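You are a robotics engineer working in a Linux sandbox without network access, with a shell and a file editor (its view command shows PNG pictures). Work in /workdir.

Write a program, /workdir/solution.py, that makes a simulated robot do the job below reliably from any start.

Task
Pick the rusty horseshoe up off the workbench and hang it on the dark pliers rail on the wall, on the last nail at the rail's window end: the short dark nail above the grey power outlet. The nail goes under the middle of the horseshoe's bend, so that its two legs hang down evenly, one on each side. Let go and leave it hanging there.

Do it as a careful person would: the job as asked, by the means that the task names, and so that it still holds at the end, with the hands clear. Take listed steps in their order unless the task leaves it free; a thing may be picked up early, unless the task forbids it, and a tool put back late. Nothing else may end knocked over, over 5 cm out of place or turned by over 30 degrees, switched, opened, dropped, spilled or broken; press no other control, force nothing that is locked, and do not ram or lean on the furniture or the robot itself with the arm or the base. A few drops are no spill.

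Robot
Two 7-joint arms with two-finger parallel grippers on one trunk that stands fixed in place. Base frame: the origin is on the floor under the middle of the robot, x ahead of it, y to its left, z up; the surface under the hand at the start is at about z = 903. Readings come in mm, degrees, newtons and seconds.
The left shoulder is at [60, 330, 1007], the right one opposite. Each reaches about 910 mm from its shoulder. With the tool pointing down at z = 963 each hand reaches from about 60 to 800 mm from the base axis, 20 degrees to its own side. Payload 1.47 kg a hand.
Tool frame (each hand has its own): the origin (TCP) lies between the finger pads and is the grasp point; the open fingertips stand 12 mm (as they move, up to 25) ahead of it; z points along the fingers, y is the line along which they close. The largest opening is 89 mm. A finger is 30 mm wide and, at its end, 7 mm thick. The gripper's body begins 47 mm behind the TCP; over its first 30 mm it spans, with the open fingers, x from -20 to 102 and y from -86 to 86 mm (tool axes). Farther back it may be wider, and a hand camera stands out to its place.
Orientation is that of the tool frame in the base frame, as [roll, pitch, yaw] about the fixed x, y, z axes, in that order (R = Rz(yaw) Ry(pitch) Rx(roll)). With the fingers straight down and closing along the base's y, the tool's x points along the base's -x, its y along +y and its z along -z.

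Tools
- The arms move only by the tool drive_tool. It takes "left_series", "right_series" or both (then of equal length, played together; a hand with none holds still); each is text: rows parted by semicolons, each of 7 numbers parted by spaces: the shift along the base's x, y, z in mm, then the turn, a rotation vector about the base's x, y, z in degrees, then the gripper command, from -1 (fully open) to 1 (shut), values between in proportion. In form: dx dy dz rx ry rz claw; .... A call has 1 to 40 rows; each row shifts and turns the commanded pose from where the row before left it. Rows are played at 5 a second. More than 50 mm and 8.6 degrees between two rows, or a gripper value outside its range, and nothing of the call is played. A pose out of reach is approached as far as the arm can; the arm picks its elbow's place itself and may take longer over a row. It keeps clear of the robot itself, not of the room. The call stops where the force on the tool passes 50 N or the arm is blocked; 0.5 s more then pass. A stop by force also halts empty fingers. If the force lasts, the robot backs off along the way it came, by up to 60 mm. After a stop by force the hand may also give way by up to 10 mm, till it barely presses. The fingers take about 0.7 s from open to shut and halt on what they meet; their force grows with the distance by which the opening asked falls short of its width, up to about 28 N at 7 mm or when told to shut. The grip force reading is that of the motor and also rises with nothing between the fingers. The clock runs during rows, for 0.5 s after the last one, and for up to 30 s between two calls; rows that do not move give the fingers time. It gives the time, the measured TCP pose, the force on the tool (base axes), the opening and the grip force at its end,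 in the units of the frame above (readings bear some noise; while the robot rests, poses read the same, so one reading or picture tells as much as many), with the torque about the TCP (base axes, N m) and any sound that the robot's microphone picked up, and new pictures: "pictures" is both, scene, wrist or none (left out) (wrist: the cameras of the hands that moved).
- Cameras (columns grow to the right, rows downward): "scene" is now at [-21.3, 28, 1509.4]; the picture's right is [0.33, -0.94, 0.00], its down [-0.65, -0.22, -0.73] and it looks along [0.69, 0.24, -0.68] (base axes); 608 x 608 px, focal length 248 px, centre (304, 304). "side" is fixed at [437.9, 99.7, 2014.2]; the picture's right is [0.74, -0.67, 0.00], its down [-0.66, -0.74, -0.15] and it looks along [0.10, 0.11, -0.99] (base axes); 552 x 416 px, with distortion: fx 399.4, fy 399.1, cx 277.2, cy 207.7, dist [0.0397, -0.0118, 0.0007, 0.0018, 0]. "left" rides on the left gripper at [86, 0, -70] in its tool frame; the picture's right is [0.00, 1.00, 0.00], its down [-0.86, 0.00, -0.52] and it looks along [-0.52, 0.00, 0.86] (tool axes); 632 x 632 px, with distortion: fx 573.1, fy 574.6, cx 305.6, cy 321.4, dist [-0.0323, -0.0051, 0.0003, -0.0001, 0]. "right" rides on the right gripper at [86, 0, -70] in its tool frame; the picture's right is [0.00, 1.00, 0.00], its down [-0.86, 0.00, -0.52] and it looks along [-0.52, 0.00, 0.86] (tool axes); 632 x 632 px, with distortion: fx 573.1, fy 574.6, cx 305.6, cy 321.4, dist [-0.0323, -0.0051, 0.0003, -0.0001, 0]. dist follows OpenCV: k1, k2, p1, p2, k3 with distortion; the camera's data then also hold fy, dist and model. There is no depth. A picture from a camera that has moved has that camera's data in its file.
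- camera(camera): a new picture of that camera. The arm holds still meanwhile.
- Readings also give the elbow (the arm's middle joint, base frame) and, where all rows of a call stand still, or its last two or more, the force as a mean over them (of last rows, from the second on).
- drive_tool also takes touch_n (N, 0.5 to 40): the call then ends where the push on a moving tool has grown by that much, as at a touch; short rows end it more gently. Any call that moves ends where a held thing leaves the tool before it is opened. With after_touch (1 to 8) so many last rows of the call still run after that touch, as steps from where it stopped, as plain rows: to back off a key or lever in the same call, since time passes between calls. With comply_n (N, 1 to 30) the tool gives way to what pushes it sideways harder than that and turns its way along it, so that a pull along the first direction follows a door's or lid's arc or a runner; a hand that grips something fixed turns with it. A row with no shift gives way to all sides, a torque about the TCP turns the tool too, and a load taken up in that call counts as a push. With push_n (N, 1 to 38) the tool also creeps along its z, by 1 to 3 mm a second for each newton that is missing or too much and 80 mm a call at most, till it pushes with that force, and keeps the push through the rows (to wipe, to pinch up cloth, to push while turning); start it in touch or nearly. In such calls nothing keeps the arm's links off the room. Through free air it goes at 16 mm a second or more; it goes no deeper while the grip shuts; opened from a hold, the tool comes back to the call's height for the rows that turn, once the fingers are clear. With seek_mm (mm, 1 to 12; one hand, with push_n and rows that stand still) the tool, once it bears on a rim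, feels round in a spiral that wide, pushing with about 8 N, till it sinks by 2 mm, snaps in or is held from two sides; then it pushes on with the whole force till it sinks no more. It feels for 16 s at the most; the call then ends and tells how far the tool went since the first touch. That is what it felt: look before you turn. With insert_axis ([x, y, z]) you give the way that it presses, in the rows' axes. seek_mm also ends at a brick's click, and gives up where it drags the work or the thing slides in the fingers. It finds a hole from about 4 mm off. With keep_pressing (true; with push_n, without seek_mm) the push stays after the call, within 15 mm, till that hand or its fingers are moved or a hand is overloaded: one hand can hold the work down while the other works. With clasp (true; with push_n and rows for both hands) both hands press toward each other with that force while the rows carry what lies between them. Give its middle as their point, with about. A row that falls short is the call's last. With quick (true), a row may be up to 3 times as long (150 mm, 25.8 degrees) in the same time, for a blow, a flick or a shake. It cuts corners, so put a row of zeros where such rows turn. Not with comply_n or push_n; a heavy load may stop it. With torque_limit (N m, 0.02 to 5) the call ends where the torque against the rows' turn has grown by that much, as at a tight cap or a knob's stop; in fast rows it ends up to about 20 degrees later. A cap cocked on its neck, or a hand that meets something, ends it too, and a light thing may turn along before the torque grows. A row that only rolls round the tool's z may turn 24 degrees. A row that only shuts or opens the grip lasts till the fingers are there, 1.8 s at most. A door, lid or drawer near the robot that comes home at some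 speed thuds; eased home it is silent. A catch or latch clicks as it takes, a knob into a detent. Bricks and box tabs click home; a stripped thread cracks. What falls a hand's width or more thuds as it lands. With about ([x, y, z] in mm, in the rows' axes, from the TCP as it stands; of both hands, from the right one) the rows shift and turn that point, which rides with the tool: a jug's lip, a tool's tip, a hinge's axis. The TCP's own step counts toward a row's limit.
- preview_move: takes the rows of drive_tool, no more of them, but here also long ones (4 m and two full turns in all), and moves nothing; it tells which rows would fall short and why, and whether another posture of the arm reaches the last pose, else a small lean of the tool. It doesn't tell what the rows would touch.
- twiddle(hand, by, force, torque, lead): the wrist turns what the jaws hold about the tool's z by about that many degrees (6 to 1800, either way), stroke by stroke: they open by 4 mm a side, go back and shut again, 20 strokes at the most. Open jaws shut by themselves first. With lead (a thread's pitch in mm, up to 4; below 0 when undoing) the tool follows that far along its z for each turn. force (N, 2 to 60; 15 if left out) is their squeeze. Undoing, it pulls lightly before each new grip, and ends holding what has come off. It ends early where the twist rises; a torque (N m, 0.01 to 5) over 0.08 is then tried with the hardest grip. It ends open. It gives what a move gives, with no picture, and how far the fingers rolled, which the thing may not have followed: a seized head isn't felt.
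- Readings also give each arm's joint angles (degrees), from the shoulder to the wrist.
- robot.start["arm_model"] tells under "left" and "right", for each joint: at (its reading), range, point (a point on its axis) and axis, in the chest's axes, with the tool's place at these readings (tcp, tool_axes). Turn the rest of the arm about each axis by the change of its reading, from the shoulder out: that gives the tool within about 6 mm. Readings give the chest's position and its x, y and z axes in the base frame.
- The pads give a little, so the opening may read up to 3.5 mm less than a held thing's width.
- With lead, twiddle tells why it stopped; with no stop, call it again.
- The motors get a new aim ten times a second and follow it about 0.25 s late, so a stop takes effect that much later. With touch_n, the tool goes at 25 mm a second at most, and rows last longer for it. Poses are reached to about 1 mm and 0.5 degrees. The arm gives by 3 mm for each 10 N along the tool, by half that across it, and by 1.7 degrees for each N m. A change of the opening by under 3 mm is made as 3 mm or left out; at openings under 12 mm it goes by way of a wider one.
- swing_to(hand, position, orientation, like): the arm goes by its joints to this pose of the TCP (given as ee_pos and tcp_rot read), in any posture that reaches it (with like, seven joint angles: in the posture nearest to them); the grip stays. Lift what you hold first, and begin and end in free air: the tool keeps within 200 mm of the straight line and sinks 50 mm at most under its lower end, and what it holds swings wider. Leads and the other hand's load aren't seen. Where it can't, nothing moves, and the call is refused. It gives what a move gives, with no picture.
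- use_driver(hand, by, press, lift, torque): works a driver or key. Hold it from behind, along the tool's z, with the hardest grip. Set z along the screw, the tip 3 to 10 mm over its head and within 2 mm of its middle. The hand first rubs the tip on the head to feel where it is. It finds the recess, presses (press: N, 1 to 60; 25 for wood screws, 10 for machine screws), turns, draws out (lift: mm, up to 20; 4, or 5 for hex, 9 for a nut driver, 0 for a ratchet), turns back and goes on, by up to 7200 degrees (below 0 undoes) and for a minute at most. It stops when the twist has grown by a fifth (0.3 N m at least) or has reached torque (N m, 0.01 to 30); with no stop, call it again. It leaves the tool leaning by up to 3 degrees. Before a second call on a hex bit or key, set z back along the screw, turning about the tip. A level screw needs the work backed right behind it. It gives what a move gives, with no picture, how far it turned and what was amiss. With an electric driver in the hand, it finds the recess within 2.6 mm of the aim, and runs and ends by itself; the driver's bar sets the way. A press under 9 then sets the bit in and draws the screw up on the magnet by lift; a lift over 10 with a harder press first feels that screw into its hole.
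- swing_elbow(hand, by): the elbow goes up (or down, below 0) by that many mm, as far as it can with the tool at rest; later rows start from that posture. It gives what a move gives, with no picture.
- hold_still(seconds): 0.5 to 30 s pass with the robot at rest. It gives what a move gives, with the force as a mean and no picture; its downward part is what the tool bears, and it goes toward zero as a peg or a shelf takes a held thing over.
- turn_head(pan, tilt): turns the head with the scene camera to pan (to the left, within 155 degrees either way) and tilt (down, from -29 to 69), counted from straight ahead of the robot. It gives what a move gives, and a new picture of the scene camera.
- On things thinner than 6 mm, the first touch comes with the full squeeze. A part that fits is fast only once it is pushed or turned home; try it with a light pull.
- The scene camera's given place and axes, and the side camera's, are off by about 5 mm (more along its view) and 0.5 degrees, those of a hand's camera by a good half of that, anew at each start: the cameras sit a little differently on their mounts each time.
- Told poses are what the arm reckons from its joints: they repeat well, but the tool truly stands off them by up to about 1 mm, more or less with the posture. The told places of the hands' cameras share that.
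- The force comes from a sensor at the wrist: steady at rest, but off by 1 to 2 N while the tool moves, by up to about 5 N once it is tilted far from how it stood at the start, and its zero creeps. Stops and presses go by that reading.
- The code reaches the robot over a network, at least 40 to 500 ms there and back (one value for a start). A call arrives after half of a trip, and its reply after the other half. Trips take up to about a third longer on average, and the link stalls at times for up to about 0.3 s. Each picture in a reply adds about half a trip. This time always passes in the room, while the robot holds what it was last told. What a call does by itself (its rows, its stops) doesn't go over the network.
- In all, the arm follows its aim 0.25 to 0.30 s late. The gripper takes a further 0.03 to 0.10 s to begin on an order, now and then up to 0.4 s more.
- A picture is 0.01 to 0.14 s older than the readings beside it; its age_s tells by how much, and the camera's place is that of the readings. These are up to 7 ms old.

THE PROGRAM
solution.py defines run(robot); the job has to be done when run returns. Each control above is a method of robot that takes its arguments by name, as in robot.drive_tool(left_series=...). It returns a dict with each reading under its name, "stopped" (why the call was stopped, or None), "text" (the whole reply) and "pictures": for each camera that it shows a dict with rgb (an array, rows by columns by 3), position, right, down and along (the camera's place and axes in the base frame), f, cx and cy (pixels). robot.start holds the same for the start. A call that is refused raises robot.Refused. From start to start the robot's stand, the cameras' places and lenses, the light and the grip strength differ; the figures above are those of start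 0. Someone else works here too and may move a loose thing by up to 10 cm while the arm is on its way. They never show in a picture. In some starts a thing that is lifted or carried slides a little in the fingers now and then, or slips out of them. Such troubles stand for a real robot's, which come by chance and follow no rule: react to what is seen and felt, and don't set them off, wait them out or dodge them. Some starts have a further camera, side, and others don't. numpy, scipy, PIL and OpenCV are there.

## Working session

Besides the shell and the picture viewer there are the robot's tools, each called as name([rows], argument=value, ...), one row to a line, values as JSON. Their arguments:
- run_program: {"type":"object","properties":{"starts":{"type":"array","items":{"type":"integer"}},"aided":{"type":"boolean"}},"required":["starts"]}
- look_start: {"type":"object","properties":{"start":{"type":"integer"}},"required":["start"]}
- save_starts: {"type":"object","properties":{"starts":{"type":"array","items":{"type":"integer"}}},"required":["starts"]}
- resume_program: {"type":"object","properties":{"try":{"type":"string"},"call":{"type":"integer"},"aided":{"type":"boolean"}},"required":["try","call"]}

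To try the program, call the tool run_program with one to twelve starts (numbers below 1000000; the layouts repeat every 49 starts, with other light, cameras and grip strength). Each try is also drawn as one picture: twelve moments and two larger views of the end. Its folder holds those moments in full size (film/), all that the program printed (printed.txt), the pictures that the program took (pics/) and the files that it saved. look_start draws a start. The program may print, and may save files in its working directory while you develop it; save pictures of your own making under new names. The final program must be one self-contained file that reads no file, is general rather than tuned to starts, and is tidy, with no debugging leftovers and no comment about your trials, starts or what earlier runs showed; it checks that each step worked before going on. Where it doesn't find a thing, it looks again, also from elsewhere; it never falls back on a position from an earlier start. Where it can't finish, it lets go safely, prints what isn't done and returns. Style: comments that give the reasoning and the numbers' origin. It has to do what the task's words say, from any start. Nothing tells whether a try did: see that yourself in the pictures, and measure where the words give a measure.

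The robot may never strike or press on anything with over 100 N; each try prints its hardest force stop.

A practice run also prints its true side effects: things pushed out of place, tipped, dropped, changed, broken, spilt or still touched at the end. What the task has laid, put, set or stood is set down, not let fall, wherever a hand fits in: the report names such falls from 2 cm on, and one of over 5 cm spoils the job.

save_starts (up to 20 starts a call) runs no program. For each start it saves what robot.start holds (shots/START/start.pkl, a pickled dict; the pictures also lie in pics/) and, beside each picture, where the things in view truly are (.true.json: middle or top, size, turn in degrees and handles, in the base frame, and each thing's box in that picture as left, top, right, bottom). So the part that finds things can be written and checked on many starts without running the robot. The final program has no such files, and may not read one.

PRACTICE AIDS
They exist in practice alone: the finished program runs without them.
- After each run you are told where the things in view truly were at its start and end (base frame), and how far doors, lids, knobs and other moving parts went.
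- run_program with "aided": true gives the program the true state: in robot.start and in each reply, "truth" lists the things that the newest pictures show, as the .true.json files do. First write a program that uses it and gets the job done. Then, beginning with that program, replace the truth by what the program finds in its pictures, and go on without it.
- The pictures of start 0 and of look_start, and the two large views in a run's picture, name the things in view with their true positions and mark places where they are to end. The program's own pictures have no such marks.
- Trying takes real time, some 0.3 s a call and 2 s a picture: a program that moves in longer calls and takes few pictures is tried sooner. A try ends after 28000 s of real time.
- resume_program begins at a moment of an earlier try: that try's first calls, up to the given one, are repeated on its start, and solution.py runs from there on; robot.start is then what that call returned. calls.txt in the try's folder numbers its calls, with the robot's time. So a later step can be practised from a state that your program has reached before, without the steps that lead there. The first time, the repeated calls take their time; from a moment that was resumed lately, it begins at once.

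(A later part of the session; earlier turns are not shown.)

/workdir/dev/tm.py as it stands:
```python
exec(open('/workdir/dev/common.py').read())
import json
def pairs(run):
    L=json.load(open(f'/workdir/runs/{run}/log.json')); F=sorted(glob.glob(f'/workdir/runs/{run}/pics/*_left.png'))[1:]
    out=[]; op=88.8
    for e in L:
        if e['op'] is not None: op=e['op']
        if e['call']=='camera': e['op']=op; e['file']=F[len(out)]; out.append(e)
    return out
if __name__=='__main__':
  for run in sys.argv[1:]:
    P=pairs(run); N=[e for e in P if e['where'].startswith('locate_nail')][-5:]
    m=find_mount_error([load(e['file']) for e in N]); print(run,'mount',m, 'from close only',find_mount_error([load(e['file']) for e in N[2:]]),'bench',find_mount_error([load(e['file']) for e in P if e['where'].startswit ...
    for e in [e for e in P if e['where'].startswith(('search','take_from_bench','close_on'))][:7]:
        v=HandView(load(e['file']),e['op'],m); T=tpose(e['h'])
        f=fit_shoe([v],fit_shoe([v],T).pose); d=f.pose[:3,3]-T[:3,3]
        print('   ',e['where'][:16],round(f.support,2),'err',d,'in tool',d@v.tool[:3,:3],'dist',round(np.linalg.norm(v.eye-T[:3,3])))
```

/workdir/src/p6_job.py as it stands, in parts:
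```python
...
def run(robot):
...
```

run_program(starts=[30,31,32,33,34,35,36,37,38,39,40,41])

```text
start 30: the program ran to its end; ended at 91 s after 53 calls; force stops 0; side effects: none; picture: runs/035_start30/film.png
truly, at the start (base frame, mm): horseshoe middle [365.0, 98.0, 907.0], turned -90.0 degrees; pincers nail top [884.0, 150.0, 1215.0], turned -90.0 degrees; rivet box middle [344.0, -67.0, 922.0], turned -94.0 degrees; jar lid middle [558.0, -191.0, 999.0], turned -90.0 degrees; flashlight button middle [534.0, 5.0, 953.0], slid to -0.0 (shut 0.0, open 3.0); flashlight middle [526.0, -28.0, 927.0], turned -104.0 degrees; rubber glove middle [382.0, 300.0, 915.0]; jar middle [558.0, -191.0, 953.0], turned -90.0 degrees
truly, at the end (base frame, mm): horseshoe middle [879.0, 150.0, 1171.0], turned 5.0 degrees; pincers nail top [884.0, 150.0, 1215.0], turned -90.0 degrees; flashlight button middle [534.0, 5.0, 953.0], slid to -0.0 (shut 0.0, open 3.0); flashlight middle [526.0, -28.0, 927.0], turned -104.0 degrees; rubber glove middle [602.0, 329.0, 916.0]; rubber glove middle [382.0, 300.0, 915.0]; combination pliers middle [890.0, 307.0, 1175.0], turned 77.0 degrees; wooden dowel middle [688.0, 346.0, 909.0], turned -94.0 degrees; jar lid middle [638.0, -116.0, 974.0], turned -90.0 degrees; purple pliers jaw middle [890.0, 327.0, 1170.0], turned to 0.0 degrees (shut 0.0, open 28.0); work lamp middle [912.0, 65.0, 1209.0], turned -90.0 degrees; jar lid middle [558.0, -191.0, 999.0], turned -90.0 degrees; soccer ball middle [825.0, 361.0, 1001.0], turned -70.0 degrees; jar middle [638.0, -116.0, 940.0], turned -90.0 degrees; slip-joint pliers middle [890.0, 392.0, 1173.0], turned 77.0 degrees; rivet box middle [344.0, -67.0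, 922.0], turned -94.0 degrees
truly, parts that move: flashlight button slides from 0 (shut) to 3 (open) mm: -0 at the start, -0 to -0 on the way, -0 at the end; purple pliers jaw turns from 0 (shut) to 28 (open) degrees: 0 at the start, 0 to 0 on the way, 0 at the end; third grey pliers jaw turns from 0 (shut) to 28 (open) degrees: 0 at the start, 0 to 0 on the way, 0 at the end
The horseshoe hangs evenly on the nail.

start 31: the program ran to its end; ended at 108 s after 54 calls; force stops 0; side effects: none; picture: runs/035_start31/film.png
truly, at the start (base frame, mm): horseshoe middle [365.0, 148.0, 907.0], turned -90.0 degrees; pincers nail top [884.0, 200.0, 1215.0], turned -90.0 degrees; jar lid middle [558.0, -141.0, 999.0], turned -90.0 degrees; rivet box middle [344.0, -17.0, 922.0], turned -94.0 degrees; flashlight button middle [534.0, 55.0, 953.0], slid to -0.0 (shut 0.0, open 3.0); flashlight middle [526.0, 22.0, 927.0], turned -104.0 degrees; jar middle [558.0, -141.0, 953.0], turned -90.0 degrees; rubber glove middle [382.0, 350.0, 915.0]; jar lid middle [638.0, -66.0, 974.0], turned -90.0 degrees; jar middle [638.0, -66.0, 940.0], turned -90.0 degrees
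truly, at the end (base frame, mm): horseshoe middle [878.0, 200.0, 1171.0], turned 6.0 degrees; pincers nail top [884.0, 200.0, 1215.0], turned -90.0 degrees; flashlight middle [526.0, 22.0, 927.0], turned -104.0 degrees; rubber glove middle [602.0, 379.0, 916.0]; rubber glove middle [382.0, 350.0, 915.0]; jar lid middle [638.0, -66.0, 974.0], turned -90.0 degrees; combination pliers middle [890.0, 357.0, 1175.0], turned 77.0 degrees; work lamp middle [912.0, 115.0, 1209.0], turned -90.0 degrees; wooden dowel middle [688.0, 396.0, 909.0], turned -94.0 degrees; purple pliers jaw middle [890.0, 377.0, 1170.0], turned to 0.0 degrees (shut 0.0, open 28.0); jar middle [638.0, -66.0, 940.0], turned -90.0 degrees; jar lid middle [558.0, -141.0, 999.0], turned -90.0 degrees; soccer ball middle [825.0, 411.0, 1001.0], turned -70.0 degrees; rivet box middle [344.0, -17.0, 922.0], turned -94.0 degrees; slip-joint pliers middle [890.0, 442.0, 1173.0], turned 77.0 degrees; started nail middle [556.0, -400.0, 969.0], slid to 0.0 (shut 0.0, open 22.0)
truly, parts that move: flashlight button slides from 0 (shut) to 3 (open) mm: -0 at the start, -0 to -0 on the way, -0 at the end; purple pliers jaw turns from 0 (shut) to 28 (open) degrees: 0 at the start, 0 to 0 on the way, 0 at the end; third grey pliers jaw turns from 0 (shut) to 28 (open) degrees: 0 at the start, 0 to 0 on the way, 0 at the end; second red pliers jaw turns from 0 (shut) to 28 (open) degrees: 0.2 at the start, 0.2 to 0.2 on the way, 0.2 at the end; started nail slides from 0 (shut) to 22 (open) mm: 0 at the start, 0 to 0 on the way, 0 at the end
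The horseshoe hangs evenly on the nail.

start 32: the program ran to its end; ended at 90 s after 55 calls; force stops 0; side effects: none; picture: runs/035_start32/film.png
truly, at the start (base frame, mm): horseshoe middle [365.0, 148.0, 907.0], turned -90.0 degrees; pincers nail top [884.0, 200.0, 1215.0], turned -90.0 degrees; jar lid middle [558.0, -141.0, 999.0], turned -90.0 degrees; rivet box middle [344.0, -17.0, 922.0], turned -94.0 degrees; flashlight button middle [534.0, 55.0, 953.0], slid to -0.0 (shut 0.0, open 3.0); jar middle [558.0, -141.0, 953.0], turned -90.0 degrees; rubber glove middle [382.0, 350.0, 915.0]; flashlight middle [526.0, 22.0, 927.0], turned -104.0 degrees; jar lid middle [638.0, -66.0, 974.0], turned -90.0 degrees; jar middle [638.0, -66.0, 940.0], turned -90.0 degrees
truly, at the end (base frame, mm): horseshoe middle [881.0, 199.0, 1171.0], turned 53.0 degrees; pincers nail top [884.0, 200.0, 1215.0], turned -90.0 degrees; flashlight button middle [534.0, 55.0, 953.0], slid to -0.0 (shut 0.0, open 3.0); flashlight middle [526.0, 22.0, 927.0], turned -104.0 degrees; rubber glove middle [602.0, 379.0, 916.0]; rubber glove middle [382.0, 350.0, 915.0]; jar lid middle [638.0, -66.0, 974.0], turned -90.0 degrees; combination pliers middle [890.0, 357.0, 1175.0], turned 77.0 degrees; work lamp middle [912.0, 115.0, 1209.0], turned -90.0 degrees; wooden dowel middle [688.0, 396.0, 909.0], turned -94.0 degrees; purple pliers jaw middle [890.0, 377.0, 1170.0], turned to 0.0 degrees (shut 0.0, open 28.0); jar middle [638.0, -66.0, 940.0], turned -90.0 degrees; jar lid middle [558.0, -141.0, 999.0], turned -90.0 degrees; soccer ball middle [825.0, 411.0, 1001.0], turned -70.0 degrees; rivet box middle [344.0, -17.0, 922.0], turned -94.0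 degrees; slip-joint pliers middle [890.0, 442.0, 1173.0], turned 77.0 degrees
truly, parts that move: flashlight button slides from 0 (shut) to 3 (open) mm: -0 at the start, -0 to -0 on the way, -0 at the end; purple pliers jaw turns from 0 (shut) to 28 (open) degrees: 0 at the start, 0 to 0 on the way, 0 at the end; third grey pliers jaw turns from 0 (shut) to 28 (open) degrees: 0 at the start, 0 to 0 on the way, 0 at the end; second red pliers jaw turns from 0 (shut) to 28 (open) degrees: 0.2 at the start, 0.2 to 0.2 on the way, 0.2 at the end
The horseshoe hangs evenly on the nail.

start 33: the program ran to its end; ended at 93 s after 52 calls; force stops 0; side effects: none; picture: runs/035_start33/film.png
truly, at the start (base frame, mm): horseshoe middle [365.0, 148.0, 907.0], turned -90.0 degrees; pincers nail top [884.0, 200.0, 1215.0], turned -90.0 degrees; jar lid middle [558.0, -141.0, 999.0], turned -90.0 degrees; rivet box middle [344.0, -17.0, 922.0], turned -94.0 degrees; flashlight button middle [534.0, 55.0, 953.0], slid to -0.0 (shut 0.0, open 3.0); flashlight middle [526.0, 22.0, 927.0], turned -104.0 degrees; jar middle [558.0, -141.0, 953.0], turned -90.0 degrees; jar lid middle [638.0, -66.0, 974.0], turned -90.0 degrees; rubber glove middle [382.0, 350.0, 915.0]; jar middle [638.0, -66.0, 940.0], turned -90.0 degrees
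truly, at the end (base frame, mm): horseshoe middle [879.0, 200.0, 1171.0], turned 39.0 degrees; pincers nail top [884.0, 200.0, 1215.0], turned -90.0 degrees; flashlight button middle [534.0, 55.0, 953.0], slid to -0.0 (shut 0.0, open 3.0); flashlight middle [526.0, 22.0, 927.0], turned -104.0 degrees; rubber glove middle [602.0, 379.0, 916.0]; rubber glove middle [382.0, 350.0, 915.0]; jar lid middle [638.0, -66.0, 974.0], turned -90.0 degrees; combination pliers middle [890.0, 357.0, 1175.0], turned 77.0 degrees; work lamp middle [912.0, 115.0, 1209.0], turned -90.0 degrees; wooden dowel middle [688.0, 396.0, 909.0], turned -94.0 degrees; purple pliers jaw middle [890.0, 377.0, 1170.0], turned to 0.0 degrees (shut 0.0, open 28.0); jar middle [638.0, -66.0, 940.0], turned -90.0 degrees; jar lid middle [558.0, -141.0, 999.0], turned -90.0 degrees; soccer ball middle [825.0, 411.0, 1001.0], turned -70.0 degrees; rivet box middle [344.0, -17.0, 922.0], turned -94.0 degrees; slip-joint pliers middle [890.0, 442.0, 1173.0], turned 77.0 degrees
truly, parts that move: flashlight button slides from 0 (shut) to 3 (open) mm: -0 at the start, -0 to -0 on the way, -0 at the end; purple pliers jaw turns from 0 (shut) to 28 (open) degrees: 0 at the start, 0 to 0 on the way, 0 at the end; third grey pliers jaw turns from 0 (shut) to 28 (open) degrees: 0 at the start, 0 to 0 on the way, 0 at the end; second red pliers jaw turns from 0 (shut) to 28 (open) degrees: 0.2 at the start, 0.2 to 0.2 on the way, 0.2 at the end
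The horseshoe hangs evenly on the nail.

start 34: the program ran to its end; ended at 104 s after 53 calls; force stops 0; side effects: none; picture: runs/035_start34/film.png
truly, at the start (base frame, mm): horseshoe middle [365.0, 148.0, 907.0], turned -90.0 degrees; pincers nail top [884.0, 200.0, 1215.0], turned -90.0 degrees; jar lid middle [558.0, -141.0, 999.0], turned -90.0 degrees; rivet box middle [344.0, -17.0, 922.0], turned -94.0 degrees; flashlight button middle [534.0, 55.0, 953.0], slid to -0.0 (shut 0.0, open 3.0); flashlight middle [526.0, 22.0, 927.0], turned -104.0 degrees; rubber glove middle [382.0, 350.0, 915.0]; jar middle [558.0, -141.0, 953.0], turned -90.0 degrees; jar lid middle [638.0, -66.0, 974.0], turned -90.0 degrees; jar middle [638.0, -66.0, 940.0], turned -90.0 degrees
truly, at the end (base frame, mm): horseshoe middle [880.0, 200.0, 1171.0], turned 36.0 degrees; pincers nail top [884.0, 200.0, 1215.0], turned -90.0 degrees; flashlight button middle [534.0, 55.0, 953.0], slid to -0.0 (shut 0.0, open 3.0); flashlight middle [526.0, 22.0, 927.0], turned -104.0 degrees; rubber glove middle [602.0, 379.0, 916.0]; rubber glove middle [382.0, 350.0, 915.0]; jar lid middle [638.0, -66.0, 974.0], turned -90.0 degrees; combination pliers middle [890.0, 357.0, 1175.0], turned 77.0 degrees; work lamp middle [912.0, 115.0, 1209.0], turned -90.0 degrees; wooden dowel middle [688.0, 396.0, 909.0], turned -94.0 degrees; purple pliers jaw middle [890.0, 377.0, 1170.0], turned to 0.0 degrees (shut 0.0, open 28.0); jar middle [638.0, -66.0, 940.0], turned -90.0 degrees; jar lid middle [558.0, -141.0, 999.0], turned -90.0 degrees; soccer ball middle [825.0, 411.0, 1001.0], turned -70.0 degrees; rivet box middle [344.0, -17.0, 922.0], turned -94.0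 degrees; slip-joint pliers middle [890.0, 442.0, 1173.0], turned 77.0 degrees
truly, parts that move: flashlight button slides from 0 (shut) to 3 (open) mm: -0 at the start, -0 to -0 on the way, -0 at the end; purple pliers jaw turns from 0 (shut) to 28 (open) degrees: 0 at the start, 0 to 0 on the way, 0 at the end; third grey pliers jaw turns from 0 (shut) to 28 (open) degrees: 0 at the start, 0 to 0 on the way, 0 at the end; second red pliers jaw turns from 0 (shut) to 28 (open) degrees: 0.2 at the start, 0.2 to 0.2 on the way, 0.2 at the end
The horseshoe hangs evenly on the nail.

start 35: the program ran to its end; ended at 90 s after 54 calls; force stops 0; side effects: none; picture: runs/035_start35/film.png
truly, at the start (base frame, mm): horseshoe middle [365.0, 148.0, 907.0], turned -90.0 degrees; pincers nail top [884.0, 200.0, 1215.0], turned -90.0 degrees; jar lid middle [558.0, -141.0, 999.0], turned -90.0 degrees; rivet box middle [344.0, -17.0, 922.0], turned -94.0 degrees; flashlight button middle [534.0, 55.0, 953.0], slid to -0.0 (shut 0.0, open 3.0); jar middle [558.0, -141.0, 953.0], turned -90.0 degrees; flashlight middle [526.0, 22.0, 927.0], turned -104.0 degrees; jar lid middle [638.0, -66.0, 974.0], turned -90.0 degrees; rubber glove middle [382.0, 350.0, 915.0]; jar middle [638.0, -66.0, 940.0], turned -90.0 degrees
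truly, at the end (base frame, mm): horseshoe middle [879.0, 200.0, 1171.0], turned -170.0 degrees; pincers nail top [884.0, 200.0, 1215.0], turned -90.0 degrees; flashlight button middle [534.0, 55.0, 953.0], slid to -0.0 (shut 0.0, open 3.0); flashlight middle [526.0, 22.0, 927.0], turned -104.0 degrees; rubber glove middle [602.0, 379.0, 916.0]; rubber glove middle [382.0, 350.0, 915.0]; jar lid middle [638.0, -66.0, 974.0], turned -90.0 degrees; combination pliers middle [890.0, 357.0, 1175.0], turned 77.0 degrees; work lamp middle [912.0, 115.0, 1209.0], turned -90.0 degrees; wooden dowel middle [688.0, 396.0, 909.0], turned -94.0 degrees; purple pliers jaw middle [890.0, 377.0, 1170.0], turned to 0.0 degrees (shut 0.0, open 28.0); jar middle [638.0, -66.0, 940.0], turned -90.0 degrees; jar lid middle [558.0, -141.0, 999.0], turned -90.0 degrees; soccer ball middle [825.0, 411.0, 1001.0], turned -70.0 degrees; rivet box middle [344.0, -17.0, 922.0], turned -94.0 degrees; slip-joint pliers middle [890.0, 442.0, 1173.0], turned 77.0 degrees
truly, parts that move: flashlight button slides from 0 (shut) to 3 (open) mm: -0 at the start, -0 to -0 on the way, -0 at the end; purple pliers jaw turns from 0 (shut) to 28 (open) degrees: 0 at the start, 0 to 0 on the way, 0 at the end; third grey pliers jaw turns from 0 (shut) to 28 (open) degrees: 0 at the start, 0 to 0 on the way, 0 at the end; second red pliers jaw turns from 0 (shut) to 28 (open) degrees: 0.2 at the start, 0.2 to 0.2 on the way, 0.2 at the end
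The horseshoe hangs evenly on the nail.

start 36: the program ran to its end; ended at 97 s after 53 calls; force stops 0; side effects: none; picture: runs/035_start36/film.png
truly, at the start (base frame, mm): horseshoe middle [365.0, 148.0, 907.0], turned -90.0 degrees; pincers nail top [884.0, 200.0, 1215.0], turned -90.0 degrees; jar lid middle [558.0, -141.0, 999.0], turned -90.0 degrees; rivet box middle [344.0, -17.0, 922.0], turned -94.0 degrees; flashlight button middle [534.0, 55.0, 953.0], slid to -0.0 (shut 0.0, open 3.0); flashlight middle [526.0, 22.0, 927.0], turned -104.0 degrees; jar middle [558.0, -141.0, 953.0], turned -90.0 degrees; rubber glove middle [382.0, 350.0, 915.0]; jar lid middle [638.0, -66.0, 974.0], turned -90.0 degrees; jar middle [638.0, -66.0, 940.0], turned -90.0 degrees
truly, at the end (base frame, mm): horseshoe middle [878.0, 200.0, 1171.0], turned 1.0 degrees; pincers nail top [884.0, 200.0, 1215.0], turned -90.0 degrees; flashlight button middle [534.0, 55.0, 953.0], slid to -0.0 (shut 0.0, open 3.0); flashlight middle [526.0, 22.0, 927.0], turned -104.0 degrees; rubber glove middle [602.0, 379.0, 916.0]; rubber glove middle [382.0, 350.0, 915.0]; jar lid middle [638.0, -66.0, 974.0], turned -90.0 degrees; combination pliers middle [890.0, 357.0, 1175.0], turned 77.0 degrees; work lamp middle [912.0, 115.0, 1209.0], turned -90.0 degrees; wooden dowel middle [688.0, 396.0, 909.0], turned -94.0 degrees; purple pliers jaw middle [890.0, 377.0, 1170.0], turned to 0.0 degrees (shut 0.0, open 28.0); jar middle [638.0, -66.0, 940.0], turned -90.0 degrees; jar lid middle [558.0, -141.0, 999.0], turned -90.0 degrees; soccer ball middle [825.0, 411.0, 1001.0], turned -70.0 degrees; rivet box middle [344.0, -17.0, 922.0], turned -94.0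 degrees; slip-joint pliers middle [890.0, 442.0, 1173.0], turned 77.0 degrees
truly, parts that move: flashlight button slides from 0 (shut) to 3 (open) mm: -0 at the start, -0 to -0 on the way, -0 at the end; purple pliers jaw turns from 0 (shut) to 28 (open) degrees: 0 at the start, 0 to 0 on the way, 0 at the end; third grey pliers jaw turns from 0 (shut) to 28 (open) degrees: 0 at the start, 0 to 0 on the way, 0 at the end; second red pliers jaw turns from 0 (shut) to 28 (open) degrees: 0.2 at the start, 0.2 to 0.2 on the way, 0.2 at the end
The horseshoe hangs evenly on the nail.

start 37: the program ran to its end; ended at 185 s after 107 calls; force stops 0; side effects: none; picture: runs/035_start37/film.png
truly, at the start (base frame, mm): horseshoe middle [365.0, 148.0, 907.0], turned -90.0 degrees; pincers nail top [884.0, 200.0, 1215.0], turned -90.0 degrees; rivet box middle [344.0, -17.0, 922.0], turned -94.0 degrees; jar lid middle [558.0, -141.0, 999.0], turned -90.0 degrees; flashlight button middle [534.0, 55.0, 953.0], slid to -0.0 (shut 0.0, open 3.0); jar middle [558.0, -141.0, 953.0], turned -90.0 degrees; flashlight middle [526.0, 22.0, 927.0], turned -104.0 degrees; jar lid middle [638.0, -66.0, 974.0], turned -90.0 degrees
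truly, at the end (base frame, mm): horseshoe middle [882.0, 200.0, 1171.0], turned -144.0 degrees; pincers nail top [884.0, 200.0, 1215.0], turned -90.0 degrees; flashlight button middle [534.0, 55.0, 953.0], slid to -0.0 (shut 0.0, open 3.0); flashlight middle [526.0, 22.0, 927.0], turned -104.0 degrees; rubber glove middle [602.0, 379.0, 916.0]; jar lid middle [638.0, -66.0, 974.0], turned -90.0 degrees; rubber glove middle [382.0, 350.0, 915.0]; work lamp middle [912.0, 115.0, 1209.0], turned -90.0 degrees; combination pliers middle [890.0, 357.0, 1175.0], turned 77.0 degrees; wooden dowel middle [688.0, 396.0, 909.0], turned -94.0 degrees; purple pliers jaw middle [890.0, 377.0, 1170.0], turned to 0.0 degrees (shut 0.0, open 28.0); jar middle [638.0, -66.0, 940.0], turned -90.0 degrees; jar lid middle [558.0, -141.0, 999.0], turned -90.0 degrees; soccer ball middle [825.0, 411.0, 1001.0], turned -70.0 degrees; rivet box middle [344.0, -17.0, 922.0], turned -94.0 degrees; slip-joint pliers middle [890.0, 442.0, 1173.0], turned 77.0 degrees
truly, parts that move: flashlight button slides from 0 (shut) to 3 (open) mm: -0 at the start, -0 to -0 on the way, -0 at the end; purple pliers jaw turns from 0 (shut) to 28 (open) degrees: 0 at the start, 0 to 0 on the way, 0 at the end; third grey pliers jaw turns from 0 (shut) to 28 (open) degrees: 0 at the start, 0 to 0 on the way, 0 at the end; second red pliers jaw turns from 0 (shut) to 28 (open) degrees: 0.2 at the start, 0.2 to 0.2 on the way, 0.2 at the end
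Setback: stopped in row 10 (left hand): the held thing left the tool; the commanded pose is now the measured one.
The horseshoe hangs evenly on the nail.

start 38: the program ran to its end; ended at 92 s after 52 calls; force stops 0; side effects: none; picture: runs/035_start38/film.png
truly, at the start (base frame, mm): horseshoe middle [365.0, 148.0, 907.0], turned -90.0 degrees; pincers nail top [884.0, 200.0, 1215.0], turned -90.0 degrees; jar lid middle [558.0, -141.0, 999.0], turned -90.0 degrees; rivet box middle [344.0, -17.0, 922.0], turned -94.0 degrees; flashlight button middle [534.0, 55.0, 953.0], slid to -0.0 (shut 0.0, open 3.0); flashlight middle [526.0, 22.0, 927.0], turned -104.0 degrees; jar middle [558.0, -141.0, 953.0], turned -90.0 degrees; jar lid middle [638.0, -66.0, 974.0], turned -90.0 degrees; jar middle [638.0, -66.0, 940.0], turned -90.0 degrees
truly, at the end (base frame, mm): horseshoe middle [880.0, 200.0, 1171.0], turned -17.0 degrees; pincers nail top [884.0, 200.0, 1215.0], turned -90.0 degrees; flashlight middle [526.0, 22.0, 927.0], turned -104.0 degrees; rubber glove middle [602.0, 379.0, 916.0]; rubber glove middle [382.0, 350.0, 915.0]; jar lid middle [638.0, -66.0, 974.0], turned -90.0 degrees; combination pliers middle [890.0, 357.0, 1175.0], turned 77.0 degrees; work lamp middle [912.0, 115.0, 1209.0], turned -90.0 degrees; wooden dowel middle [688.0, 396.0, 909.0], turned -94.0 degrees; purple pliers jaw middle [890.0, 377.0, 1170.0], turned to 0.0 degrees (shut 0.0, open 28.0); jar middle [638.0, -66.0, 940.0], turned -90.0 degrees; jar lid middle [558.0, -141.0, 999.0], turned -90.0 degrees; soccer ball middle [825.0, 411.0, 1001.0], turned -70.0 degrees; rivet box middle [344.0, -17.0, 922.0], turned -94.0 degrees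; slip-joint pliers middle [890.0, 442.0, 1173.0], turned 77.0 degrees; started nail middle [556.0, -400.0, 969.0], slid to 0.0 (shut 0.0, open 22.0)
truly, parts that move: flashlight button slides from 0 (shut) to 3 (open) mm: -0 at the start, -0 to -0 on the way, -0 at the end; purple pliers jaw turns from 0 (shut) to 28 (open) degrees: 0 at the start, 0 to 0 on the way, 0 at the end; third grey pliers jaw turns from 0 (shut) to 28 (open) degrees: 0 at the start, 0 to 0 on the way, 0 at the end; second red pliers jaw turns from 0 (shut) to 28 (open) degrees: 0.2 at the start, 0.2 to 0.2 on the way, 0.2 at the end; started nail slides from 0 (shut) to 22 (open) mm: 0 at the start, 0 to 0 on the way, 0 at the end
The horseshoe hangs evenly on the nail.

start 39: the program ran to its end; ended at 221 s after 145 calls; force stops 0; side effects: none; picture: runs/035_start39/film.png
truly, at the start (base frame, mm): horseshoe middle [365.0, 148.0, 907.0], turned -90.0 degrees; pincers nail top [884.0, 200.0, 1215.0], turned -90.0 degrees; rivet box middle [344.0, -17.0, 922.0], turned -94.0 degrees; jar lid middle [558.0, -141.0, 999.0], turned -90.0 degrees; flashlight button middle [534.0, 55.0, 953.0], slid to -0.0 (shut 0.0, open 3.0); jar middle [558.0, -141.0, 953.0], turned -90.0 degrees; flashlight middle [526.0, 22.0, 927.0], turned -104.0 degrees; jar lid middle [638.0, -66.0, 974.0], turned -90.0 degrees
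truly, at the end (base frame, mm): horseshoe middle [879.0, 200.0, 1171.0], turned -180.0 degrees; pincers nail top [884.0, 200.0, 1215.0], turned -90.0 degrees; flashlight middle [526.0, 22.0, 927.0], turned -104.0 degrees; rubber glove middle [602.0, 379.0, 916.0]; rubber glove middle [382.0, 350.0, 915.0]; jar lid middle [638.0, -66.0, 974.0], turned -90.0 degrees; work lamp middle [912.0, 115.0, 1209.0], turned -90.0 degrees; combination pliers middle [890.0, 357.0, 1175.0], turned 77.0 degrees; wooden dowel middle [688.0, 396.0, 909.0], turned -94.0 degrees; purple pliers jaw middle [890.0, 377.0, 1170.0], turned to 0.0 degrees (shut 0.0, open 28.0); jar middle [638.0, -66.0, 940.0], turned -90.0 degrees; jar lid middle [558.0, -141.0, 999.0], turned -90.0 degrees; soccer ball middle [825.0, 411.0, 1001.0], turned -70.0 degrees; rivet box middle [344.0, -17.0, 922.0], turned -94.0 degrees; slip-joint pliers middle [890.0, 442.0, 1173.0], turned 77.0 degrees; started nail middle [556.0, -400.0, 969.0], slid to 0.0 (shut 0.0, open 22.0)
truly, parts that move: flashlight button slides from 0 (shut) to 3 (open) mm: -0 at the start, -0 to -0 on the way, -0 at the end; purple pliers jaw turns from 0 (shut) to 28 (open) degrees: 0 at the start, 0 to 0 on the way, 0 at the end; third grey pliers jaw turns from 0 (shut) to 28 (open) degrees: 0 at the start, 0 to 0 on the way, 0 at the end; second red pliers jaw turns from 0 (shut) to 28 (open) degrees: 0.2 at the start, 0.2 to 0.2 on the way, 0.2 at the end; started nail slides from 0 (shut) to 22 (open) mm: 0 at the start, 0 to 0 on the way, 0 at the end
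Setback: stopped in row 5 (left hand): the held thing left the tool; the commanded pose is now the measured one.
Setback: stopped in row 6 (left hand): the held thing left the tool; the commanded pose is now the measured one.
Setback: stopped in row 8 (left hand): the held thing left the tool; the commanded pose is now the measured one.
Setback: the shoe has slid too far in the fingers to be carried.
Setback: stopped in row 17 (left hand): the held thing left the tool; the commanded pose is now the measured one.
The horseshoe hangs evenly on the nail.

start 40: the program ran to its end; ended at 88 s after 52 calls; force stops 0; side effects: none; picture: runs/035_start40/film.png
truly, at the start (base frame, mm): horseshoe middle [365.0, 148.0, 907.0], turned -90.0 degrees; pincers nail top [884.0, 200.0, 1215.0], turned -90.0 degrees; rivet box middle [344.0, -17.0, 922.0], turned -94.0 degrees; jar lid middle [558.0, -141.0, 999.0], turned -90.0 degrees; rubber glove middle [382.0, 350.0, 915.0]; flashlight button middle [534.0, 55.0, 953.0], slid to -0.0 (shut 0.0, open 3.0); jar middle [558.0, -141.0, 953.0], turned -90.0 degrees; flashlight middle [526.0, 22.0, 927.0], turned -104.0 degrees; jar lid middle [638.0, -66.0, 974.0], turned -90.0 degrees
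truly, at the end (base frame, mm): horseshoe middle [879.0, 200.0, 1171.0], turned 64.0 degrees; pincers nail top [884.0, 200.0, 1215.0], turned -90.0 degrees; flashlight button middle [534.0, 55.0, 953.0], slid to -0.0 (shut 0.0, open 3.0); flashlight middle [526.0, 22.0, 927.0], turned -104.0 degrees; rubber glove middle [602.0, 379.0, 916.0]; rubber glove middle [382.0, 350.0, 915.0]; jar lid middle [638.0, -66.0, 974.0], turned -90.0 degrees; combination pliers middle [890.0, 357.0, 1175.0], turned 77.0 degrees; work lamp middle [912.0, 115.0, 1209.0], turned -90.0 degrees; wooden dowel middle [688.0, 396.0, 909.0], turned -94.0 degrees; purple pliers jaw middle [890.0, 377.0, 1170.0], turned to 0.0 degrees (shut 0.0, open 28.0); jar middle [638.0, -66.0, 940.0], turned -90.0 degrees; jar lid middle [558.0, -141.0, 999.0], turned -90.0 degrees; soccer ball middle [825.0, 411.0, 1001.0], turned -70.0 degrees; rivet box middle [344.0, -17.0, 922.0], turned -94.0 degrees; slip-joint pliers middle [890.0, 442.0, 1173.0], turned 77.0 degrees
truly, parts that move: flashlight button slides from 0 (shut) to 3 (open) mm: -0 at the start, -0 to -0 on the way, -0 at the end; purple pliers jaw turns from 0 (shut) to 28 (open) degrees: 0 at the start, 0 to 0 on the way, 0 at the end; third grey pliers jaw turns from 0 (shut) to 28 (open) degrees: 0 at the start, 0 to 0 on the way, 0 at the end; second red pliers jaw turns from 0 (shut) to 28 (open) degrees: 0.2 at the start, 0.2 to 0.2 on the way, 0.2 at the end
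The horseshoe hangs evenly on the nail.

start 41: the program ran to its end; ended at 97 s after 57 calls; force stops 0; side effects: none; picture: runs/035_start41/film.png
truly, at the start (base frame, mm): horseshoe middle [365.0, 148.0, 907.0], turned -90.0 degrees; pincers nail top [884.0, 200.0, 1215.0], turned -90.0 degrees; jar lid middle [558.0, -141.0, 999.0], turned -90.0 degrees; rivet box middle [344.0, -17.0, 922.0], turned -94.0 degrees; flashlight button middle [534.0, 55.0, 953.0], slid to -0.0 (shut 0.0, open 3.0); flashlight middle [526.0, 22.0, 927.0], turned -104.0 degrees; jar middle [558.0, -141.0, 953.0], turned -90.0 degrees; rubber glove middle [382.0, 350.0, 915.0]; jar lid middle [638.0, -66.0, 974.0], turned -90.0 degrees; jar middle [638.0, -66.0, 940.0], turned -90.0 degrees
truly, at the end (base frame, mm): horseshoe middle [879.0, 200.0, 1171.0], turned 17.0 degrees; pincers nail top [884.0, 200.0, 1215.0], turned -90.0 degrees; flashlight button middle [534.0, 55.0, 953.0], slid to -0.0 (shut 0.0, open 3.0); flashlight middle [526.0, 22.0, 927.0], turned -104.0 degrees; rubber glove middle [602.0, 379.0, 916.0]; rubber glove middle [382.0, 350.0, 915.0]; jar lid middle [638.0, -66.0, 974.0], turned -90.0 degrees; combination pliers middle [890.0, 357.0, 1175.0], turned 77.0 degrees; work lamp middle [912.0, 115.0, 1209.0], turned -90.0 degrees; wooden dowel middle [688.0, 396.0, 909.0], turned -94.0 degrees; purple pliers jaw middle [890.0, 377.0, 1170.0], turned to 0.0 degrees (shut 0.0, open 28.0); jar middle [638.0, -66.0, 940.0], turned -90.0 degrees; jar lid middle [558.0, -141.0, 999.0], turned -90.0 degrees; soccer ball middle [825.0, 411.0, 1001.0], turned -70.0 degrees; rivet box middle [344.0, -17.0, 922.0], turned -94.0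 degrees; slip-joint pliers middle [890.0, 442.0, 1173.0], turned 77.0 degrees
truly, parts that move: flashlight button slides from 0 (shut) to 3 (open) mm: -0 at the start, -0 to -0 on the way, -0 at the end; started nail slides from 0 (shut) to 22 (open) mm: 0 at the start, 0 to 0 on the way, 0 at the end; purple pliers jaw turns from 0 (shut) to 28 (open) degrees: 0 at the start, 0 to 0 on the way, 0 at the end; third grey pliers jaw turns from 0 (shut) to 28 (open) degrees: 0 at the start, 0 to 0 on the way, 0 at the end; second red pliers jaw turns from 0 (shut) to 28 (open) degrees: 0.2 at the start, 0.2 to 0.2 on the way, 0.2 at the end
The horseshoe hangs evenly on the nail.
```

View /workdir/runs/035_start39/film.png

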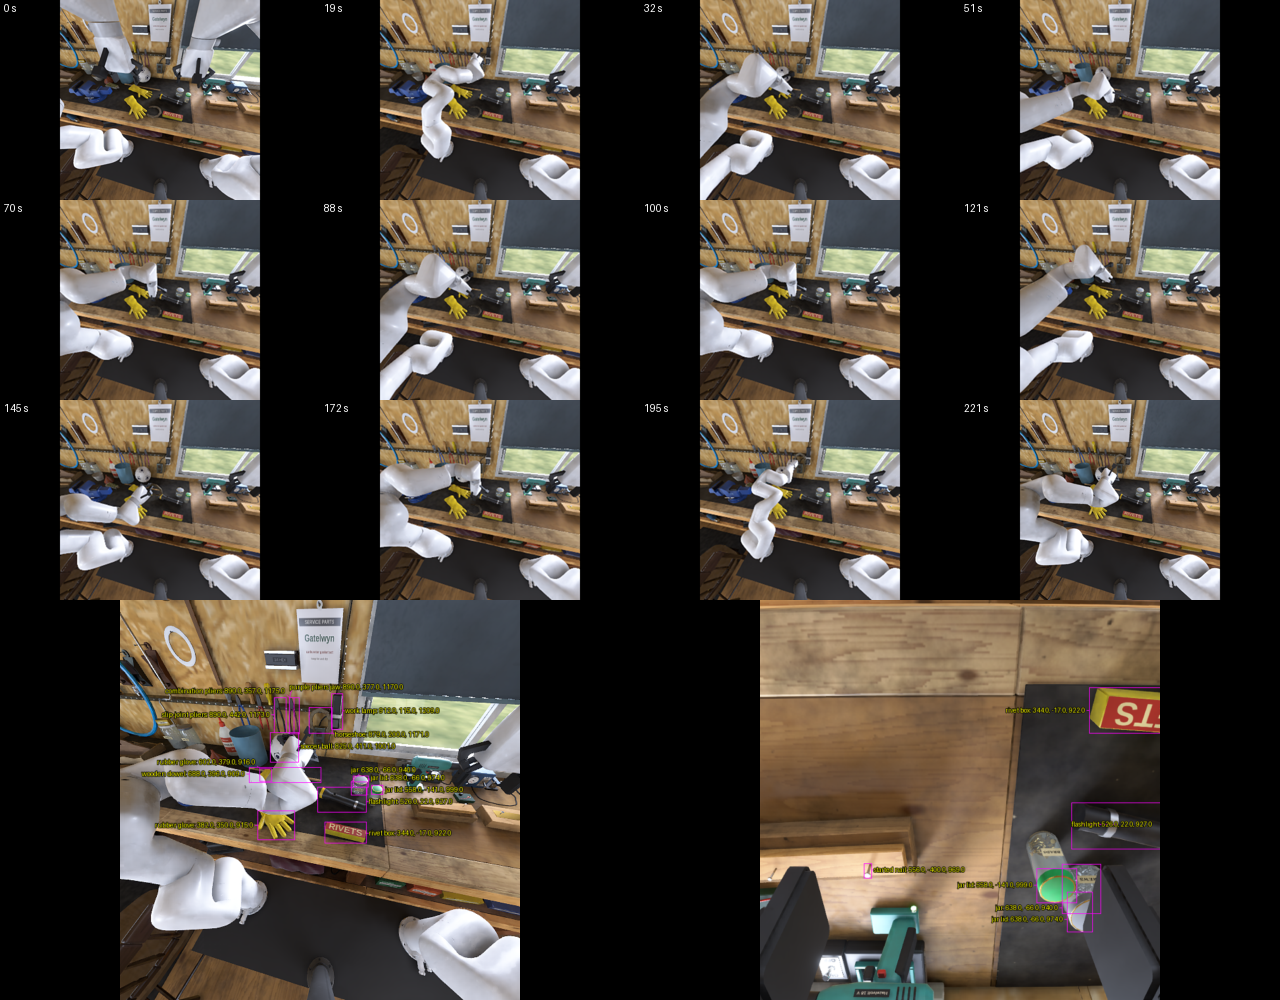

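```bash
cd /workdir && ls runs/035_start39 runs/035_start39/film runs/035_start39/pics | head -120; cat dev/mont.py; cat dev/v.py
```

```text
runs/035_start39:
calls.txt
film
film.png
pics
printed.txt
solution.py

runs/035_start39/film:
00_0s.png
01_19s.png
02_32s.png
03_51s.png
04_70s.png
05_88s.png
06_100s.png
07_121s.png
08_145s.png
09_172s.png
10_195s.png
11_221s.png

runs/035_start39/pics:
000_left.json
000_left.png
000_right.json
000_right.png
000_scene.json
000_scene.png
000_side.json
000_side.png
005_left.json
005_left.png
007_left.json
007_left.png
012_left.json
012_left.png
015_left.json
015_left.png
017_left.json
017_left.png
021_left.json
021_left.png
023_left.json
023_left.png
025_left.json
025_left.png
028_left.json
028_left.png
032_left.json
032_left.png
035_left.json
035_left.png
039_left.json
039_left.png
048_left.json
048_left.png
050_left.json
050_left.png
052_left.json
052_left.png
055_left.json
055_left.png
058_left.json
058_left.png
062_left.json
062_left.png
066_left.json
066_left.png
075_left.json
075_left.png
077_left.json
077_left.png
079_left.json
079_left.png
082_left.json
082_left.png
085_left.json
085_left.png
089_left.json
089_left.png
093_left.json
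093_left.png
101_left.json
101_left.png
104_left.json
104_left.png
106_left.json
106_left.png
108_left.json
108_left.png
112_left.json
112_left.png
115_left.json
115_left.png
119_left.json
119_left.png
121_left.json
121_left.png
133_left.json
133_left.png
136_left.json
136_left.png
138_left.json
138_left.png
140_left.json
140_left.png
144_left.json
144_left.png
147_left.json
147_left.png
150_left.json
150_left.png
153_left.json
153_left.png
155_left.json
155_left.png
159_left.json
159_left.png
168_left.json
import sys
from PIL import Image
out,cols,size=sys.argv[1],int(sys.argv[2]),int(sys.argv[3]); fs=sys.argv[4:]
rows=-(-len(fs)//cols); W=Image.new('RGB',(cols*size,rows*size))
for i,f in enumerate(fs):
    im=Image.open(f).convert('RGB'); k=size/max(im.size); W.paste(im.resize((int(im.size[0]*k),int(im.size[1]*k)),Image.LANCZOS),((i%cols)*size,(i//cols)*size))
W.save(out)
__name__='x'
exec(open('/workdir/dev/tm.py').read())
import subprocess
run=sys.argv[1]; ns=[int(x) for x in sys.argv[2].split(',')]
P={e['n']:e for e in pairs(run)}
subprocess.run(['python3','dev/mont.py','dev/m.png',sys.argv[3],sys.argv[4]]+[P[n]['file'] for n in ns])
```

```bash
cd /workdir && cat > dev/last.py <<'EOF'
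import sys,glob,subprocess
fs=[]
for d in sorted(glob.glob(f'runs/{sys.argv[1]}_start*'), key=lambda d:int(d.split('start')[1])):
    fs.append(sorted(glob.glob(d+'/pics/*_left.png'))[-2])
subprocess.run(['python3','dev/mont.py','dev/m.png','4','320']+fs)
EOF
python3 dev/last.py 035
```

```text
(no output)
```

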